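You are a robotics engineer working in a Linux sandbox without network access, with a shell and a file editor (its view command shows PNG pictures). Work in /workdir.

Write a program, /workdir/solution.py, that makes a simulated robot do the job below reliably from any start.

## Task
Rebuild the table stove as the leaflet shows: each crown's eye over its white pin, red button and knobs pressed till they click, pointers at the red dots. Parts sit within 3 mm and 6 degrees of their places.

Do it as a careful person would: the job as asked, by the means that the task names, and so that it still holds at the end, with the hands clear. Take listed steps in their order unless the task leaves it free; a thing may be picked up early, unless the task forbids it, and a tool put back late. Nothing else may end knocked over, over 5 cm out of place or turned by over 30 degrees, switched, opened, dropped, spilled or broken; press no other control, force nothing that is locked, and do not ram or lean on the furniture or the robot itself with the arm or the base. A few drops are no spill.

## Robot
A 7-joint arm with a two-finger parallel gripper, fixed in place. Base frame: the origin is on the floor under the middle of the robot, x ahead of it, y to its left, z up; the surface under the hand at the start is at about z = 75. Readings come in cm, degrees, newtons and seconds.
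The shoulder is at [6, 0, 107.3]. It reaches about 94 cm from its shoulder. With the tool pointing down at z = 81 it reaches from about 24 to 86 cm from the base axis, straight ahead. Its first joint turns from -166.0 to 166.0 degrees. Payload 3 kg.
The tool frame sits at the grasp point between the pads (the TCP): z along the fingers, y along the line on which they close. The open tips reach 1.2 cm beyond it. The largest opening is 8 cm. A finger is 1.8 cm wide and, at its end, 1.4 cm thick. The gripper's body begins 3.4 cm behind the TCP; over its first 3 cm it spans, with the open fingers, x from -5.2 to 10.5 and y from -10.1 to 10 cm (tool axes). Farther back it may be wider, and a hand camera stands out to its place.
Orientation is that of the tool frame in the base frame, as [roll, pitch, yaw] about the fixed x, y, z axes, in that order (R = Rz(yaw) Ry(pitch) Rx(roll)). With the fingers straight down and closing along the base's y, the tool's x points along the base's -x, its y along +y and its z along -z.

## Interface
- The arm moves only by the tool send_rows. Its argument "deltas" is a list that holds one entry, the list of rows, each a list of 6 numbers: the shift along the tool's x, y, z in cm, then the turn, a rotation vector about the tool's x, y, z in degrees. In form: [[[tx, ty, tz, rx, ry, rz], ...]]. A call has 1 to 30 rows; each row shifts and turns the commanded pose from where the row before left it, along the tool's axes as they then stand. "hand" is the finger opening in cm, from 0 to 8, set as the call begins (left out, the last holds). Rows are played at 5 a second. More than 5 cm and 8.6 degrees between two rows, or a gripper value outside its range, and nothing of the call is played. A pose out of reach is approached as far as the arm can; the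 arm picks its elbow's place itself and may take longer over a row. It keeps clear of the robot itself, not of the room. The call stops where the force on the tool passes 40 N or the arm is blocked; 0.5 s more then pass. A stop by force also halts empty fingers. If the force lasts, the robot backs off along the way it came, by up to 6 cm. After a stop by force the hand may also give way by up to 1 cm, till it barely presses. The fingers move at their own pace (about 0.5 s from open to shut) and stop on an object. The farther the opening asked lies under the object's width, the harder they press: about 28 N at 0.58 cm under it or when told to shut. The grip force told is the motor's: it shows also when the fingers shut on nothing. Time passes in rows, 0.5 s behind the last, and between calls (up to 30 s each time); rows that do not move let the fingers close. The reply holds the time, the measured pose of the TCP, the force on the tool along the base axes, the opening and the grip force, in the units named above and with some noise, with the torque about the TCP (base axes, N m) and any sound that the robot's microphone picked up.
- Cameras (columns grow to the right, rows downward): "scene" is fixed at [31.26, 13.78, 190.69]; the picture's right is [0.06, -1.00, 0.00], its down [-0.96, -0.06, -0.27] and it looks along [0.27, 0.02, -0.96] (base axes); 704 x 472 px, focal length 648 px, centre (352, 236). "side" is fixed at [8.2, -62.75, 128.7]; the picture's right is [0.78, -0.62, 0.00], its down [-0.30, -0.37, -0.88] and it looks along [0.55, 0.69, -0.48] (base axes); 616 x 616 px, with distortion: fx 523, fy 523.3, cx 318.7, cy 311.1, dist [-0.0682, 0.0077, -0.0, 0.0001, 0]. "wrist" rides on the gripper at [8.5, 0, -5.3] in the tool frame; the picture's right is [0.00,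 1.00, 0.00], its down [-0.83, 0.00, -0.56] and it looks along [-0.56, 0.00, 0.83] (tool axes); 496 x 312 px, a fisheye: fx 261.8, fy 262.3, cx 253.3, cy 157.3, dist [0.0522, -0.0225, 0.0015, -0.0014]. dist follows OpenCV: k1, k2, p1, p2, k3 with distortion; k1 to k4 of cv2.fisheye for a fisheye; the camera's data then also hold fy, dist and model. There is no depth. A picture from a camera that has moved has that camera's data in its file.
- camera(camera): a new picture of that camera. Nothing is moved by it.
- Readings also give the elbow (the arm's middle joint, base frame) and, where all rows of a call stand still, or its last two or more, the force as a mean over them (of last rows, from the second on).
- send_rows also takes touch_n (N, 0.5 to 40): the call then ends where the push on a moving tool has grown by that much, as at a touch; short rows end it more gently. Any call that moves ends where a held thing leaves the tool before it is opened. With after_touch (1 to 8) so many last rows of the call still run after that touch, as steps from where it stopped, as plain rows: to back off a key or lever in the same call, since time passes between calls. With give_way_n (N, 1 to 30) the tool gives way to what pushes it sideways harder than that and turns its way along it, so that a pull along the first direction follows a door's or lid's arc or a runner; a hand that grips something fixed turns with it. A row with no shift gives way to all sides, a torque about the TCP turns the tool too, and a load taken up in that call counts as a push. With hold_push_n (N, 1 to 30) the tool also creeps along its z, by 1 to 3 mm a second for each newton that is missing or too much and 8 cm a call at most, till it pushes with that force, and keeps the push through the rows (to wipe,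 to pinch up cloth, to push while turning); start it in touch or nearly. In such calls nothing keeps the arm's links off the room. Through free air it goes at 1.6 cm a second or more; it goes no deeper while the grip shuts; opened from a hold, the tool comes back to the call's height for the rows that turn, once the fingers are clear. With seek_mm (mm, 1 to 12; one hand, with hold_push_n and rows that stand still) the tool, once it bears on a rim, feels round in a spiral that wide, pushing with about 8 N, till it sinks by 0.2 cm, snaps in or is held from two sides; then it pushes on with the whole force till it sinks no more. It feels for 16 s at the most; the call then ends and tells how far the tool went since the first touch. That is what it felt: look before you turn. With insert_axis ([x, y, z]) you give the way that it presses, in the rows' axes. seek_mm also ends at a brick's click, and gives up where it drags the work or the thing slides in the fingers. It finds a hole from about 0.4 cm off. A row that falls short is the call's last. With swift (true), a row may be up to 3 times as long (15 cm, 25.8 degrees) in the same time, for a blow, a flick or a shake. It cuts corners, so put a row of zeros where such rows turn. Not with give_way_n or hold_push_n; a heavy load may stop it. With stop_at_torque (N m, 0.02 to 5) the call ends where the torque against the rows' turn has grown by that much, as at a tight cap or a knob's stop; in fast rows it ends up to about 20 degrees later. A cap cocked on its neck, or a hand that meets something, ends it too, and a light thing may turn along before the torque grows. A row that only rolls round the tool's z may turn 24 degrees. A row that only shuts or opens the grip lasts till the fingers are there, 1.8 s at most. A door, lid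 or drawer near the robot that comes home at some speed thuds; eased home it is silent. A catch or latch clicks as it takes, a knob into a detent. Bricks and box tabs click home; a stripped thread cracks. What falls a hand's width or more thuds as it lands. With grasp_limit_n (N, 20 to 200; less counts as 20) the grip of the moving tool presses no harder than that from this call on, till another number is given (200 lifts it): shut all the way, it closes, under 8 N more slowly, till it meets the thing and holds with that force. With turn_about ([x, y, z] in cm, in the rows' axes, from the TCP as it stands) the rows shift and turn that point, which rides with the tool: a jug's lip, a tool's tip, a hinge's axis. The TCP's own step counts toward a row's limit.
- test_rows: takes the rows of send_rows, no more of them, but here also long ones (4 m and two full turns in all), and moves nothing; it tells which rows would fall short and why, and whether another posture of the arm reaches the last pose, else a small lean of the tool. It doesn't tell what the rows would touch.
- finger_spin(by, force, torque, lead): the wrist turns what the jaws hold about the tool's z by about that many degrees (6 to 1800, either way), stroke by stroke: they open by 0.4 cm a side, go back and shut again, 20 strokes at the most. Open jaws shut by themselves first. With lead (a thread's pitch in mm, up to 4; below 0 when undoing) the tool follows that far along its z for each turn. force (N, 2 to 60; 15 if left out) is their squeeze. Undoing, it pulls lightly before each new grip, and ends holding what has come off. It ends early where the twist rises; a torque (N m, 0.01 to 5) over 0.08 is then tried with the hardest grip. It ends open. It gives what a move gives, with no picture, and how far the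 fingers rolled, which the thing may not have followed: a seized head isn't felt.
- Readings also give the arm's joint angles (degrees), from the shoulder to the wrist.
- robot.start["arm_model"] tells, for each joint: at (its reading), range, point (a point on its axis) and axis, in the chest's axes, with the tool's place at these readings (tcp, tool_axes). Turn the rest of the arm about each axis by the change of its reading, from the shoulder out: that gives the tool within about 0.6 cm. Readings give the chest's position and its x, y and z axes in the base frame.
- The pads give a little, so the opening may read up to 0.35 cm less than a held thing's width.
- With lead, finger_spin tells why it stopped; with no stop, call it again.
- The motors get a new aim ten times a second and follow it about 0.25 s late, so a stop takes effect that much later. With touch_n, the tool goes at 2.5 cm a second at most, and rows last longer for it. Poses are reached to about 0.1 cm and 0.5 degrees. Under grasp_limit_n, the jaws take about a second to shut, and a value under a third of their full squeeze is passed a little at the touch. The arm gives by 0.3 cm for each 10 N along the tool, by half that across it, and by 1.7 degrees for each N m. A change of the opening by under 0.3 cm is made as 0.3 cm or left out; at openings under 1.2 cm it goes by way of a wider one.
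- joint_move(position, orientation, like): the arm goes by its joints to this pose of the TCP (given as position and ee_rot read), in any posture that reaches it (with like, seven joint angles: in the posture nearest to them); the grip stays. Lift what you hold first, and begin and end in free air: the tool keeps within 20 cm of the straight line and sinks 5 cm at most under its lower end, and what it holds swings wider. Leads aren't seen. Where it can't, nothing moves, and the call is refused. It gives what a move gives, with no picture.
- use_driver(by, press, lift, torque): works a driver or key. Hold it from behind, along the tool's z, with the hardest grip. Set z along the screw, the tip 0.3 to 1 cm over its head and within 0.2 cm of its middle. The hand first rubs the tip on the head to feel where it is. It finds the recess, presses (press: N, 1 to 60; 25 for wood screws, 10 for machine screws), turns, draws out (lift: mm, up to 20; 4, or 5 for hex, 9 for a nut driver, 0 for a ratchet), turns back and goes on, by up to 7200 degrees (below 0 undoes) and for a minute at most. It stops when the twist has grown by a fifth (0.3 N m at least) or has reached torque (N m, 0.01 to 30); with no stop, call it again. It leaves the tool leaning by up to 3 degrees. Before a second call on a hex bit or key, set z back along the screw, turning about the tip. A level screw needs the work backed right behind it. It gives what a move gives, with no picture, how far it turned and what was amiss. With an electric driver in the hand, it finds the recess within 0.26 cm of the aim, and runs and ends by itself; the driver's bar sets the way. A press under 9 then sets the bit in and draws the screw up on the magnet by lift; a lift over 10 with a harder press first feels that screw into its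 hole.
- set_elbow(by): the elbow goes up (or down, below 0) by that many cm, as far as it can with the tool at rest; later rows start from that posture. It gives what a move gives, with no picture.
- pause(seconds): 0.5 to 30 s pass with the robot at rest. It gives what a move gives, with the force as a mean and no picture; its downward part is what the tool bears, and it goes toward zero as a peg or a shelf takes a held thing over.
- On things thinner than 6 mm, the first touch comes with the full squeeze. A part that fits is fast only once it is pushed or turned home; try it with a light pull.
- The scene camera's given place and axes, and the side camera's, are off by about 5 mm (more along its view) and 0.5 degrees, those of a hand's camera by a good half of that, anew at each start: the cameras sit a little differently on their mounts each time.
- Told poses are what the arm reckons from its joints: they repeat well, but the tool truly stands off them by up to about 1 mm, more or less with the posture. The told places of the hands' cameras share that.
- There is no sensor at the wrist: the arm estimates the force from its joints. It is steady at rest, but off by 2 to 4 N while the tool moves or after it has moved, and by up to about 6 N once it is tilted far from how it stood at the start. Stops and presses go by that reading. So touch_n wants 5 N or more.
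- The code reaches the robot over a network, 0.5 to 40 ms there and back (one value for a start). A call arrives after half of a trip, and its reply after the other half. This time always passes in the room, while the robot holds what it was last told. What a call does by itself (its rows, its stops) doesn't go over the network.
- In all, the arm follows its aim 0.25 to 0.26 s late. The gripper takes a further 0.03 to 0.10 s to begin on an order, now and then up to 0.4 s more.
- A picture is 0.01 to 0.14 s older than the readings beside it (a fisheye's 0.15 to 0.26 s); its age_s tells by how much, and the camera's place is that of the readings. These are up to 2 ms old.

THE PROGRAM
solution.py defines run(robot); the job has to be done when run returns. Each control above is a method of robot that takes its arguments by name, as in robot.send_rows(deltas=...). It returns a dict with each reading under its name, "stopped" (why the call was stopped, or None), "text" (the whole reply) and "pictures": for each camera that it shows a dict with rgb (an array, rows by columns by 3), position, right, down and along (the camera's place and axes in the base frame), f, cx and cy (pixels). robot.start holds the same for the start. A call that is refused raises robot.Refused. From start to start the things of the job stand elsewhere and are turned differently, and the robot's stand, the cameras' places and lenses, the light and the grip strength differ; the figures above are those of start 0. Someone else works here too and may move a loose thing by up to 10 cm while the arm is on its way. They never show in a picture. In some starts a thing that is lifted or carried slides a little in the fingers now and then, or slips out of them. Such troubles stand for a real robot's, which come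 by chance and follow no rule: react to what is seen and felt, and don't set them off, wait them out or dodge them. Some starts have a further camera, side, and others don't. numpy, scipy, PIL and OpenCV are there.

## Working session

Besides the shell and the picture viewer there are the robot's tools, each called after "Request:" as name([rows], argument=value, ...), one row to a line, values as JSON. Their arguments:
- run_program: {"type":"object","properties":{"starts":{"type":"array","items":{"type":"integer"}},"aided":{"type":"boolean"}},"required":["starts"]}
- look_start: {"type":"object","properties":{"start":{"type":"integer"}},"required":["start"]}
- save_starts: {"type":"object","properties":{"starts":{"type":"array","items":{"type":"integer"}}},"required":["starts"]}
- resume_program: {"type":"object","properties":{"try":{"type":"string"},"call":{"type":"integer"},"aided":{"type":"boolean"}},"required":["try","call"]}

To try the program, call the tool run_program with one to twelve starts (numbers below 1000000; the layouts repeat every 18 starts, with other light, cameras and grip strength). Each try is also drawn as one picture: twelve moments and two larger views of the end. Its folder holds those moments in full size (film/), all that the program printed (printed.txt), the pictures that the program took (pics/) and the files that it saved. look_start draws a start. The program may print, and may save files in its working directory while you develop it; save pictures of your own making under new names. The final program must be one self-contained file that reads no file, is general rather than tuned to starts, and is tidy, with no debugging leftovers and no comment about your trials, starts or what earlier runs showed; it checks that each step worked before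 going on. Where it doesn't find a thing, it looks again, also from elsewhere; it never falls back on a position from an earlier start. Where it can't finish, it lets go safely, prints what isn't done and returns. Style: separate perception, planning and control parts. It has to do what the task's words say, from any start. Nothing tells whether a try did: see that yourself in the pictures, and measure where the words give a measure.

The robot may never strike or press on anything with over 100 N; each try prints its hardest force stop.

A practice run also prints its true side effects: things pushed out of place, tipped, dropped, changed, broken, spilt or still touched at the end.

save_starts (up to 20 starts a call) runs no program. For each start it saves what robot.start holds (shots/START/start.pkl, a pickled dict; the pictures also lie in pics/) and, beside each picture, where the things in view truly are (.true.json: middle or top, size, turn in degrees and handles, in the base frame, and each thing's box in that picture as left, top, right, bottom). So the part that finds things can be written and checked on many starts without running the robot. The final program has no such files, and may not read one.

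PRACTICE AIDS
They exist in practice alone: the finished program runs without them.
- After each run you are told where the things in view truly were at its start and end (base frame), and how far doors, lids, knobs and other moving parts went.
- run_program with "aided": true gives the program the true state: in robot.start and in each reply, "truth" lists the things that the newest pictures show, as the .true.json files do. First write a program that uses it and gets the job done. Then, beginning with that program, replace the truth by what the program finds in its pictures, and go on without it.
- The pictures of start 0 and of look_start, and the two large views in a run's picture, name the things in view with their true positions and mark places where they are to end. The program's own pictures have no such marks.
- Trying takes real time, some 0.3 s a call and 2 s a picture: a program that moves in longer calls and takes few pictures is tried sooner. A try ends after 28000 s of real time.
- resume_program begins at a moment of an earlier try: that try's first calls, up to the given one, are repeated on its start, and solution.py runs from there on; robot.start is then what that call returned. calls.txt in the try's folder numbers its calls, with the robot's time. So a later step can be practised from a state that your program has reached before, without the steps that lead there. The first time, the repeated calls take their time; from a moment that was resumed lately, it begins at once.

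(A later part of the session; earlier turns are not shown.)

View /workdir/v/a.png

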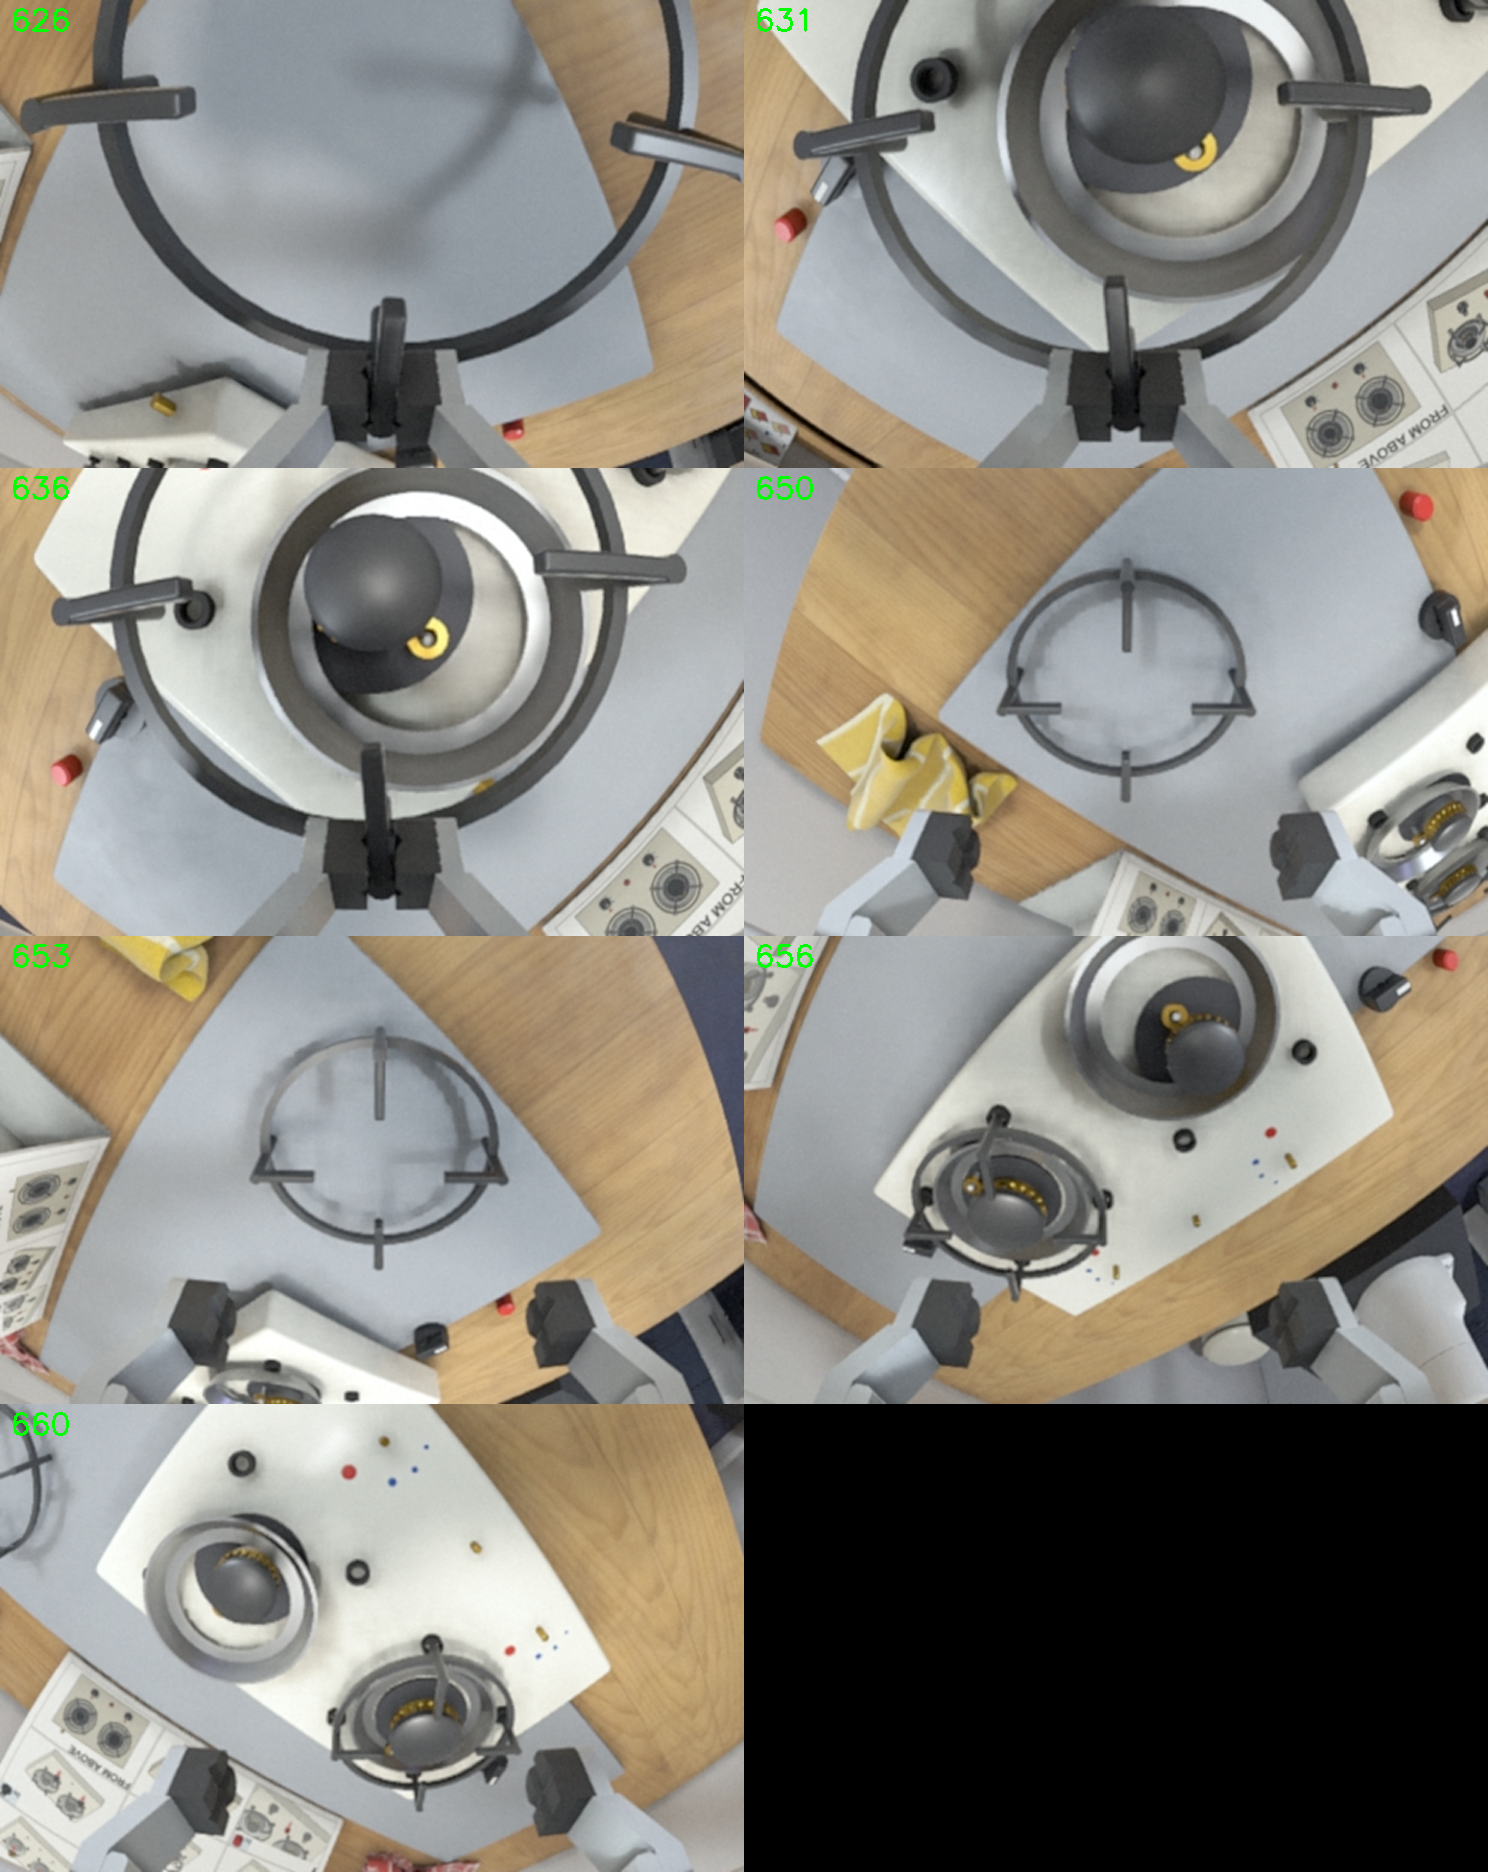

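```bash
cd /workdir; wc -l src/*; cat src/g_task.py
```

```text
    19 src/0_head.py
   285 src/a_geometry.py
   147 src/b_models.py
   253 src/c_camera.py
   448 src/d_perception.py
   465 src/e_planning.py
   157 src/f_control.py
   633 src/g_task.py
  2407 total
# ============================================================================
# The job: look, take, carry, seat and check each part in turn
# ============================================================================

STEPS, SETBACKS = 30, 5  # how many steps a part may take, and how often the same setback may befall it
PULLS, RETURNS = 7, 5  # how often a caught cloth is pulled at, and how often it is then moved towards its place
ENTRY = {RING: 0.5, LARGE_CROWN: 0.9, SMALL_CROWN: 0.9, LARGE_LID: 0.7, SMALL_LID: 0.7,
         SUPPORT: 0.7, KNOB: 1.4, BUTTON: 1.0}  # height over its seat at which a part begins to engage
CLICKING = (KNOB, BUTTON)
AT_A_GLANCE, ON_CLOSE_LOOK, ON_INSPECTION = (0.26, 0.28, 3.5), (0.32, 0.38, 5.0), (0.4, 0.6, 6.0)


def misplacement(part, stove):
    """How far a part is off its seat: sideways (cm), upwards at its rim (cm) and in turn (degrees)."""
    error = inverse(stove @ part.seat) @ part.pose
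    height = error[2, 3] + part.kind.radius * math.sin(math.radians(min(lean_of(error), 90)))
    twisted = abs(wrap(yaw_of(error), part.kind.period)) if part.kind.period else 0.0
    return np.array([math.hypot(*carry(error, part.kind.middle)[:2]), height, twisted])


class Job:
    def __init__(self, robot):
        self.arm = Arm(robot)
        self.cameras = Cameras(robot, self.arm)
        self.place = Workplace()
        self.first_view = View(robot.start["pictures"]["scene"])
        self.held = self.grasp = self.goal = self.tangle = None
        self.shunned, self.side, self.disturbed, self.cloth_astray = [], -1, False, False

    # ---- getting about ------------------------------------------------------

    def room(self, *without):
        return Room(self.place, self.arm.shoulder, self.held, *without)

    def travel(self, goal, load=None):
        if self.arm.elbow_drift > (75 if self.held else 48):
            self.arm.draw_in(Posture(self.arm.shoulder, self.arm.pose).bearing)
        if self.held:
            load = load_of(self.held.kind, self.grasp)
        legs = route(self.room(), self.arm.pose, self.arm.roll, goal, self.arm.width, load)
        if legs is None:
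            raise Setback("there is no free way")
        for leg in legs:
            try:
                self.arm.follow(leg)
            finally:
                self.check_grip()

    def park(self):
        """Move the arm out of the scene camera's sight."""
        if self.place.board is None:
            ahead = carry(self.first_view.frame, (0, 0, 110))
            self.arm.draw_in(math.degrees(math.atan2(ahead[1], ahead[0])) + 75 * self.side)
        else:
            self.travel(drawn_in(yaw_of(self.place.board) + 90 + 65 * self.side))

    # ---- looking -------------------------------------------------------------

    def views_of(self, point, distance, tilts):
        """Wrist pictures of a point from different sides, as far as the arm gets there."""
        self.arm.grip(8.0)
        views = []
        for tool in viewpoints(self.room(), self.cameras.mount, point, distance, tilts, self.arm.heading):
            self.travel(tool)
            views.append(self.cameras.wrist())
        return views

    def read_furniture(self, view, stove):
        """Note the stove, the board and the leaflet as a scene picture shows them."""
        board = find_board(view, stove)
        if board.score < CREDIBLE and self.place.board is None:
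            raise Setback("the board is not to be seen")
        if board.score >= CREDIBLE:
            self.place.board = board.pose
        self.place.move_stove(stove)
        leaflet = find_leaflet(view, self.place.board)
        self.place.leaflet = leaflet.pose if leaflet.score > CREDIBLE else leaflet_stand(self.place.board)

    def get_bearings(self):
        """Find the stove, then calibrate both cameras on it."""
        view = self.first_view
        for _ in range(4):
            try:
                stove = find_stove(view)
                if stove.score < CREDIBLE:
                    raise Setback("the stove is not to be seen")
                self.read_furniture(view, stove.pose)
                self.calibrate_wrist_camera()
                self.calibrate_scene_camera()
                return
            except Setback as setback:
                print(f"Looking again: {setback}.")
                self.park()
                self.side = -self.side
                view = self.cameras.view("scene")
        raise Setback("the stove was not found")

    def calibrate_wrist_camera(self):
        views = self.views_of(self.place.stove[:3, 3], 25, (0, -20, 20, 0, 20, -20))
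        if len(views) < 3:
            raise Setback("the stove is out of reach")
        rough = best_fits(FITTINGS, [self.place.stove], views, 3.0, leeway(1, 1, 1, 2, 2, 3), 2, reaches=COARSE)[0]
        stove, correction = calibrate(views, rough.pose)
        if min(rate(FITTINGS, stove, [view]) for view in views) < CREDIBLE:
            raise Setback("the stove is not where it was seen")
        self.cameras.corrections["wrist"] = correction
        self.place.move_stove(stove)

    def calibrate_scene_camera(self):
        self.park()
        view, stove = self.cameras.view("scene"), self.place.stove
        seen = best_fits(FITTINGS, [stove], [view], 2.5, leeway(2, 2, 1.5, 0.01, 0.01, 1))[0]
        if seen.score < CREDIBLE:
            raise Setback("the stove is not where it was seen")
        view.place(stove @ inverse(seen.pose) @ view.frame)
        self.cameras.corrections["scene"] = inverse(view.told) @ view.frame
        self.read_furniture(view, stove)
        self.place.take_stock(view)

    def survey(self):
        """Look over the whole table again; returns the picture."""
        self.park()
        view = self.cameras.view("scene")
        masked = [view.behind(self.place.seated_bodies())]
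        if fit(FITTINGS, self.place.stove, masked, leeway(0.1, 0.1, 0.1, 0.1, 0.1, 0.2), least=0.2).score < CONVINCING:
            self.find_moved_stove(view)
        self.read_furniture(view, self.place.stove)
        self.place.take_stock(view)
        return view

    def find_moved_stove(self, view):
        self.place.move_stove(find_stove(view, self.place.seated_solids()).pose)
        if not self.track_stove(self.views_of(self.place.stove[:3, 3], 30, (0, 0))):
            raise Setback("the stove is not to be seen")

    def track_stove(self, views, about=np.eye(4)):
        """Measure the stove anew, most exactly around a place on it; False if it isn't there."""
        if not views:
            return False
        views = [view.behind(self.place.part_bodies()) for view in views]
        slack = leeway(0.15, 0.15, *((0.1, 0.15, 0.15) if len(views) > 1 else (0.01, 0.02, 0.02)), 0.3)
        found = fit(FITTINGS, self.place.stove, views, slack, about, least=0.1)
        if found.score < CONVINCING:
            found = by_score([found, *best_fits(FITTINGS, [self.place.stove], views, 2.0, leeway(1, 1, 0.4, 2, 2, 3),
                                                about=about, reaches=COARSE, least=0.1)])[0]
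        if found.score >= CREDIBLE:
            self.place.move_stove(found.pose)
        return found.score >= CREDIBLE

    def track_board(self, views, point):
        """Measure the board anew, most exactly around a point."""
        views = [view.behind(self.place.bodies()) for view in views]
        found = fit(BOARD, self.place.board, views, leeway(0.1, 0.1, 0.002, 0.002, 0.002, 0.1),
                    pose(carry(inverse(self.place.board), point)), least=0.05)
        if found.score > CONVINCING:
            self.place.board = found.pose

    def examine(self, part, point):
        """Look closely at a point, from further sides if the part's turn is in doubt; True if it is there."""
        kind, views = part.kind, []
        for tilts in ((0, 0), (-12, -12, -12)):
            views += self.views_of(point, 17 + kind.radius, tilts)
            if not views:
                return False
            self.track_board(views, point)
            masked = [view.behind(self.place.fixed_bodies(part)) for view in views]
            found = find_near(part, point, masked, self.place)
            middle = carry(found.pose, kind.middle)
            if (found.score < CREDIBLE or np.linalg.norm(middle - point) > 7
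                    or any(p.seated and p.kind is kind and p.overlaps(kind, middle) for p in self.place.parts)):
                return False
            self.place.note(part, found.pose)
            if marks_seen(kind, found.pose, masked) > CREDIBLE:
                break
            point = middle
        part.on_cloth = kind is SUPPORT and any(
            find_cloth(view, self.place, part.middle, kind.radius + 0.3) is not None for view in views)
        return True

    def search_views(self):
        """Pictures that between them show the whole table: from either side, then with the wrist camera."""
        yield self.survey()
        self.side = -self.side
        yield self.survey()
        for spot in sorted(self.place.spots(27), key=lambda point: np.linalg.norm(point - self.place.stove[:3, 3])):
            yield from self.views_of(spot, 38, (0,))

    def locate(self, part):
        """Find a loose part: where it was last seen, else wherever a picture suggests; True if found."""
        if part.pose is not None and self.examine(part, part.middle):
            return True
        part.pose, tried = None, []
        for view in self.search_views():
            fresh = distinct([*tried, *self.place.candidates(part, view)], 2.0)[len(tried):]
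            for point in fresh[:2]:
                tried.append(point)
                if self.examine(part, point):
                    return True
        part.pose = None
        return self.examine(part, carry(self.place.stove @ part.seat, part.kind.middle))

    # ---- taking and holding ----------------------------------------------------

    def approach(self, part, plan):
        """Bring the hand over a part and look once more; False if it lies otherwise than planned."""
        grasp, source = plan
        self.arm.grip(grasp.opening)
        self.travel(backed_off(source @ grasp.take, 4.0))
        view = self.cameras.wrist().behind(self.place.fixed_bodies(part))
        found = refit(part.kind, source, [view], leeway(0.12, 0.12, 0.05, 0.4, 0.4, 0.6), grasp.take)
        if found.score < (FAINT + CREDIBLE) / 2:
            raise Setback("it is no longer where it was")
        part.pose = found.pose
        return gap(found.pose, source)[1] < 6

    def take(self, part, targets=None, least=0.1, barred=()):
        """Pick up a part so that it can be brought to one of its targets; False if there is no way."""
        for _ in range(3):
            plan = plan_grasp(self.room(part), part, targets, [*self.shunned, *barred], least)
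            if plan is None:
                return False
            if self.approach(part, plan):
                self.close_on(part, plan.grasp)
                self.lift(4.5)
                return True
        raise Setback("it is not clear how it lies")

    def close_on(self, part, grasp):
        goal = part.pose @ grasp.take
        self.arm.settle(backed_off(goal, 2.4))
        for _ in range(2):
            way = goal[:3, 3] - self.arm.pose[:3, 3]
            if np.linalg.norm(way) > 0.25:
                self.arm.feel(way, 0.25, TOUCH_FORCE + 1)
        if gap(self.arm.pose, goal)[0] > 0.35:
            self.shunned.append(goal)
            raise Setback("the hand met something on its way down")
        self.arm.grip(0.0)
        if self.arm.empty or abs(self.arm.width - grasp.width) > (0.8 if part.kind.wide else 0.4):
            raise Setback("the fingers did not close on it")
        self.held, self.grasp, self.shunned = part, grasp, []

    def lift(self, height):
        part = self.held
        stopped = self.arm.feel(height * (part.pose[:3, 2] if lean_of(part.pose) < 5 else UP), 0.5, 2 * TOUCH_FORCE)
        self.check_grip()
        if stopped:
            self.release()
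            raise Setback("it does not come away")
        part.clicked = False

    def check_grip(self):
        """Notice a part that has left the fingers; it is first looked for under the hand."""
        if self.held and (self.arm.empty or self.arm.width < self.grasp.width - 0.9):
            self.held.pose = self.place.flat_on_ground(self.arm.pose @ inverse(self.grasp.hold))
            self.held, self.disturbed = None, True
            raise Setback("it slipped out of the fingers")

    def look_at_hand(self):
        """Measure how the part sits in the fingers; returns the picture."""
        view = self.cameras.wrist()
        self.check_grip()
        found = find_in_hand(self.held.kind, self.arm.pose, self.grasp.hold, view)
        if found.score < FAINT:
            raise Setback("it does not sit in the fingers as it should")
        self.held.pose = found.pose
        self.grasp = self.grasp._replace(hold=inverse(found.pose) @ self.arm.pose)
        return view

    def release(self):
        """Open the fingers where they are and draw them clear."""
        self.held.pose, self.held = self.arm.pose @ inverse(self.grasp.hold), None
        self.arm.grip(release_opening(self.grasp))
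        self.arm.follow(straight(self.arm.pose, backed_off(self.arm.pose, 5.5), 1.2))

    def lower_to(self, resting):
        """Carry the held part over a pose, lower it till it touches and let it go."""
        self.travel(shift(z=3.0) @ resting @ self.grasp.hold)
        idle = self.arm.rest()
        self.arm.feel(-UP * 3.2, 0.2)
        self.check_grip()
        self.arm.ease(-UP, idle)
        self.release()

    def set_down(self):
        """Stand the held part on a free spot."""
        part, room = self.held, self.room()
        part.pose = self.arm.pose @ inverse(self.grasp.hold)
        resting = plan_set_down(room, part.kind, self.grasp, free_spots(self.place, room, part)[:16:4])
        if resting is None:
            raise Setback("there is no place to set it down")
        self.lower_to(resting)
        part.pose = self.place.flat_on_ground(part.pose)

    def let_go(self):
        """Get back to an empty, open hand above the work."""
        try:
            self.check_grip()
            if self.held:
                self.disturbed = True
                self.arm.play(straight(self.arm.pose, shift(z=2.5) @ self.arm.pose, 1.0))
                self.set_down()
        except Setback as setback:
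            print(f"Letting go: {setback}.")
        if self.held:
            self.arm.feel(-UP * (self.arm.pose[2, 3] - TABLE_LEVEL), 0.4)
            self.held.pose, self.held = self.arm.pose @ inverse(self.grasp.hold), None
        self.arm.grip(min(8.0, max(self.arm.opening, self.arm.width + 1.0, 1.3)))
        if self.arm.pose[2, 3] < TABLE_LEVEL + 25:
            self.arm.play(straight(self.arm.pose, backed_off(self.arm.pose, 4.0), 1.2))

    # ---- seating ---------------------------------------------------------------

    def seats(self, part):
        return twins(part.kind, self.place.stove @ part.seat)

    def over_seat(self, part, height):
        """The tool's pose that holds the part at a height over its seat."""
        twin = nearest_twin(part.kind, self.place.stove @ part.seat, self.goal)
        if not part.kind.period:
            twin = twin @ turn("z", yaw_of(inverse(twin) @ self.goal))
        return twin @ shift(z=height) @ self.grasp.hold

    def bring_to_seat(self, part):
        """Carry the held part over its seat."""
        _, self.goal = plan_release(self.room(), part.kind, self.seats(part), self.grasp)
        if self.goal is None:
            raise Setback("it can't be seated as it is held")
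        self.travel(self.over_seat(part, ENTRY[part.kind] + 2.5))

    def line_up(self, part):
        """Hold the part just over its seat, judging both in the same picture."""
        height = ENTRY[part.kind] + 0.7
        for _ in range(6):
            planned = self.grasp.hold
            if not self.track_stove([self.look_at_hand()], part.seat):
                raise Setback("the stove is not where it was seen")
            distance, angle = gap(self.arm.pose, self.over_seat(part, height))
            if distance < 0.3 and angle < 2:
                return
            if gap(planned, self.grasp.hold)[1] > 8:
                self.bring_to_seat(part)
            else:
                self.arm.settle(self.over_seat(part, height), DESCENT_SHIFT)

    def insert(self, part):
        """Lower the part into its seat by touch; True if it went home."""
        self.arm.settle(self.over_seat(part, ENTRY[part.kind] + 0.3))
        down, home = -self.place.stove[:3, 2], self.over_seat(part, 0.0)[:3, 3]
        idle, self.arm.clicks = self.arm.rest(), 0

        def way_left():
            return (home - self.arm.pose[:3, 3]) @ down

        for force in (TOUCH_FORCE, TOUCH_FORCE + 1):
            if way_left() > 0.2:
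                self.arm.feel(down * (way_left() + 0.2), 0.1, force)
        self.check_grip()
        if way_left() > 0.4 and not part.kind.wide:
            self.arm.seek(down)
            self.check_grip()
        done = way_left() < (0.33 if part.kind.wide else 0.4)
        if done and part.kind in CLICKING:
            self.arm.press_until_click(down, idle)
            done = part.clicked = self.arm.clicks > 0
        self.arm.ease(down, idle)
        return done

    def seat(self, part):
        self.look_at_hand()
        self.bring_to_seat(part)
        for _ in range(4):
            self.line_up(part)
            if self.insert(part):
                self.release()
                return
            self.arm.feel(self.place.stove[:3, 2], 0.4, 2 * TOUCH_FORCE)
            self.arm.settle(self.over_seat(part, ENTRY[part.kind] + 0.7), DESCENT_SHIFT)
        raise Setback("it does not go into its seat")

    # ---- checking ----------------------------------------------------------------

    def sits_well(self, part, views, limits):
        """Judge from pictures whether a part is on its seat, its marks included."""
        kind, views = part.kind, [view.behind(self.place.bodies(part)) for view in views]
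        found = fit_turn(kind, self.place.stove @ part.seat, views, leeway(0.3, 0.3, 0.15, 2, 2, 4), pose(kind.middle), 0.15)
        if found.score < CREDIBLE or marks_seen(kind, found.pose, views) < FAINT:
            return False
        part.pose = found.pose
        return bool((misplacement(part, self.place.stove) < limits).all())

    def passes_close_look(self, part, limits):
        middle = carry(self.place.stove @ part.seat, part.kind.middle)
        views = self.views_of(middle, 17 + part.kind.radius, (0, 0, 0))
        return self.track_stove(views, part.seat) and self.sits_well(part, views, limits)

    def is_home(self, part):
        """Whether a part that counts as loose is on its seat after all, as when it fell onto it."""
        near = (misplacement(part, self.place.stove) < 2 * np.array(ON_CLOSE_LOOK)).all()
        return near and (part.clicked or part.kind not in CLICKING) and self.passes_close_look(part, ON_CLOSE_LOOK)

    def verify(self, part):
        """Check the seating from where the hand is and, in doubt, from more sides."""
        self.arm.grip(8.0)
        views = [self.cameras.wrist()]
        return (self.track_stove(views, part.seat) and self.sits_well(part, views, AT_A_GLANCE)
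                or self.passes_close_look(part, ON_CLOSE_LOOK))

    def inspect(self):
        """Look the stove over; a part that no longer sits right counts as loose again."""
        for _ in range(2):
            views = self.views_of(self.place.stove[:3, 3], 28, (0, 0, 0))
            if self.track_stove(views):
                break
            self.survey()
        else:
            raise Setback("the stove is not to be seen")
        for part in reversed(self.place.parts):
            if part.seated and share_in_sight(part.kind.model, part.pose,
                                              [view.behind(self.place.bodies(part)) for view in views]) > 0.3:
                part.seated = self.sits_well(part, views, ON_INSPECTION) or self.passes_close_look(part, ON_INSPECTION)
        self.disturbed = False

    # ---- a cloth that clings to a pan support --------------------------------------

    def look_at_cloth(self, point):
        """The points covered by the cloth near a point, from a picture that has it in the middle."""
        cloth = None
        for tilt in (12, 0, 24):
            for view in self.views_of(point, 48, (tilt,)):
                cloth = find_cloth(view, self.place, point, 35)
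            if cloth is not None:
                if np.linalg.norm(cloth.mean(0) - point) < 7:
                    break
                point = cloth.mean(0)
        if cloth is None:
            raise Setback("the cloth is not to be seen")
        return cloth

    def find_anchor(self, home):
        """Measure the table's front edge; returns the pose of a support that is hooked on it."""
        guess = place_at_edge(self.room(), home)
        views = self.views_of(guess[:3, 3], 25, (0, 0))
        if not views or (edge := find_table_edge(views, guess)).score < CONVINCING:
            raise Setback("the table's edge is not to be seen")
        return hooked_on(edge.pose)

    def clear_lane(self, part):
        self.place.reserved = lane = lane_between(self.place, self.tangle.anchor[:3, 3], self.tangle.home)
        for other in self.place.parts:
            if (other is not part and not other.seated and other.pose is not None
                    and distance_to(lane, other.middle) < other.kind.radius + 1 and self.locate(other)):
                self.move_aside(other)

    def drag(self, part, cloth, goal, swing):
        """Move a support with its cloth to a pose, or as far as one grasp allows, turning it by about `swing`."""
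        way, covered = part.pose[:3, 3] - goal[:3, 3], grasps_under(cloth, part.pose)
        for share, spare in [(0, 0), *itertools.product((0.25, 0.45, 0.65), (0, -45, 45, -90, 90))]:
            stop = self.place.flat_on_ground(pose(share * way) @ goal) if share else goal

            def targets(source, stop=stop, spare=spare):
                return [nearest_twin(SUPPORT, stop, turn("z", swing) @ source) @ turn("z", spare)]

            if self.take(part, targets, barred=covered):
                self.look_at_hand()
                self.lower_to(*targets(part.pose))
                return
        raise Setback("no grasp is in reach")

    def untangle(self, part):
        """The next step in freeing a support: hook it on the table's edge, or pull the cloth off it there."""
        cloth = self.look_at_cloth(part.middle)
        tangle = self.tangle = self.tangle or Tangle(cloth.mean(0), part.pose, self.find_anchor(cloth.mean(0)))
        snag = find_snag(part.middle, cloth)
        swing = swing_to_trail(tangle.anchor, part.middle, snag)
        if tangle.pulls == PULLS:
            self.drag(part, cloth, tangle.origin, swing)
            raise Impasse(f"a cloth is caught fast on the {part.name}")
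        self.clear_lane(part)
        hooked = nearest_twin(SUPPORT, tangle.anchor, part.pose)
        aside, inwards, _ = carry(inverse(tangle.anchor), part.pose[:3, 3])
        if abs(aside) < 4 and abs(inwards) < 1.5 and gap(part.pose, hooked)[1] < 15 and abs(swing) < 55:
            self.pinch_cloth(plan_pinch(self.room(part), part.middle, snag, cloth))
            self.pull_cloth(plan_pull(self.room(part), part.middle, snag, self.arm.pose[:3, 3]))
        else:
            self.drag(part, cloth, tangle.anchor, swing)

    def pinch_cloth(self, tool):
        if tool is None:
            raise Setback("the cloth is out of reach")
        self.arm.grip(7.0)
        self.travel(shift(z=5) @ tool)
        self.arm.feel(-UP * 7.5, 0.3, TOUCH_FORCE + 1)
        self.arm.pinch_up()
        if self.arm.empty:
            raise Setback("the fingers did not close on the cloth")

    def drop_cloth(self):
        self.tangle.cloth = self.arm.pose[:3, 3]
        self.arm.grip(5.0)
        self.arm.rise_to(self.arm.pose[2, 3] + 8)

    def pull_cloth(self, pull):
        """Wind the pinched cloth round the fingers, pull it slowly through the waypoints and unwind it."""
        arm = self.arm
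        if len(pull) < 3:
            raise Setback("there is no room to pull the cloth")
        self.tangle.pulls += 1
        arm.play(straight(arm.pose, pose(pull[0][:3, 3], arm.pose[:3, :3]), 1.0))
        unwound = arm.roll
        arm.play(sweep(arm.shoulder, arm.pose, arm.roll, pull[0]))
        arm.tug(through(pull, 0.2), len(through(pull[:6], 0.2)))
        arm.play([shift(z=2 * s) @ arm.pose @ turn("z", s * (unwound - arm.roll)) for s in np.linspace(0, 1, 30)])
        self.drop_cloth()

    def put_cloth_back(self, part):
        """The next step in bringing the freed cloth home: in the fingers, or with the support as a rake."""
        tangle = self.tangle
        self.place.reserved = cloth = self.look_at_cloth(tangle.cloth)
        middle = tangle.cloth = cloth.mean(0)
        stray = distance_to(middle[None], tangle.home)
        if stray < 3 or tangle.returns == RETURNS:
            self.tangle, self.disturbed = None, True
            self.cloth_astray |= bool(stray > 5)
            return
        tangle.returns += 1
        room = self.room()
        pinch, goal = reaching_out(room, middle + 1.5 * UP), plan_cloth_release(room, middle, tangle.home)
        if pinch is not None and goal is not None and gap(pinch, goal)[0] > 6:
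            self.pinch_cloth(pinch)
            self.travel(goal, HANGING_CLOTH)
            self.drop_cloth()
        else:
            self.rake(part, rake_stroke(self.place, cloth, tangle.home))

    def rake(self, part, stroke):
        """Take the support along as much of a stroke as the arm reaches, and set it down."""
        if not any(self.take(part, lambda _, end=end: twins(SUPPORT, end)) for end in stroke[:len(stroke) // 2:-2]):
            raise Setback("the cloth is out of reach")
        self.look_at_hand()
        if tools := plan_stroke(self.room(), stroke, self.grasp):
            self.travel(tools[0])
            self.arm.play(tools, touch_n=2 * TOUCH_FORCE)
            self.arm.follow(through([self.arm.pose, shift(z=3) @ self.arm.pose, shift(z=3) @ tools[0]], 1.2))
            self.check_grip()
        self.set_down()

    # ---- the leaflet's steps -----------------------------------------------------

    def move_aside(self, part, least=0.1):
        """Stand a part upright on a free spot; False if there is no way to take it."""
        if not self.take(part, least=least):
            return False
        self.set_down()
        return True

    def make_room(self, part):
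        """For a part that can't be seated from where it lies: move it, or else what hems it in."""
        if self.move_aside(part):
            return
        for other in self.place.neighbours(part):
            if plan_grasp(self.room(part, other), part, shunned=self.shunned):
                if self.locate(other) and self.move_aside(other):
                    return
        self.shunned = []
        if not self.move_aside(part, least=-0.3):
            raise Setback("no grasp is in reach")

    def advance(self, part):
        """Seat a part, or do what has to be done first."""
        found = self.locate(part)
        part.seated = found and self.is_home(part)
        if self.disturbed:
            self.inspect()
        if part is not self.next_part():
            return
        for other in self.place.in_the_way(part):
            other.seated = False
            if self.locate(other) and self.place.on_stove(other.middle):
                self.make_room(other)
                return
        if not found:
            raise Setback("it is not to be seen")
        if part.on_cloth:
            self.untangle(part)
        elif self.tangle and part.kind is SUPPORT:
            self.put_cloth_back(part)
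        elif self.take(part, lambda _: self.seats(part)):
            self.seat(part)
            part.seated = self.verify(part)
            if not part.seated:
                self.disturbed = True
                raise Setback("it does not sit right")
        else:
            self.make_room(part)

    def next_part(self):
        return next((part for part in self.place.parts if not part.seated), None)

    def rebuild(self):
        self.get_bearings()
        steps, setbacks = collections.Counter(), collections.Counter()
        while max(steps.values(), default=0) < STEPS and max(setbacks.values(), default=0) < SETBACKS:
            part = self.next_part()
            steps[part] += 1
            try:
                if part is None:
                    self.inspect()
                    if self.next_part() is None:
                        return
                else:
                    self.advance(part)
            except Setback as setback:
                print(f"The {part.name if part else 'last look'}: {setback}.")
                setbacks[part, str(setback)] += 1
                self.let_go()
        raise Impasse("too many attempts have failed")

    def undone(self):
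        undone = [f"the {part.name} is not on its seat" for part in self.place.parts if not part.seated]
        return undone + (["a cloth is not back in its place"] if self.tangle or self.cloth_astray else [])


def run(robot):
    job = Job(robot)
    try:
        job.rebuild()
        job.park()
    except (Setback, Impasse, robot.Refused) as setback:
        print(f"Stopped: {setback}.")
        job.let_go()
    undone = job.undone()
    print(f"Not done: {'; '.join(undone)}." if undone else "The stove is rebuilt.")
```

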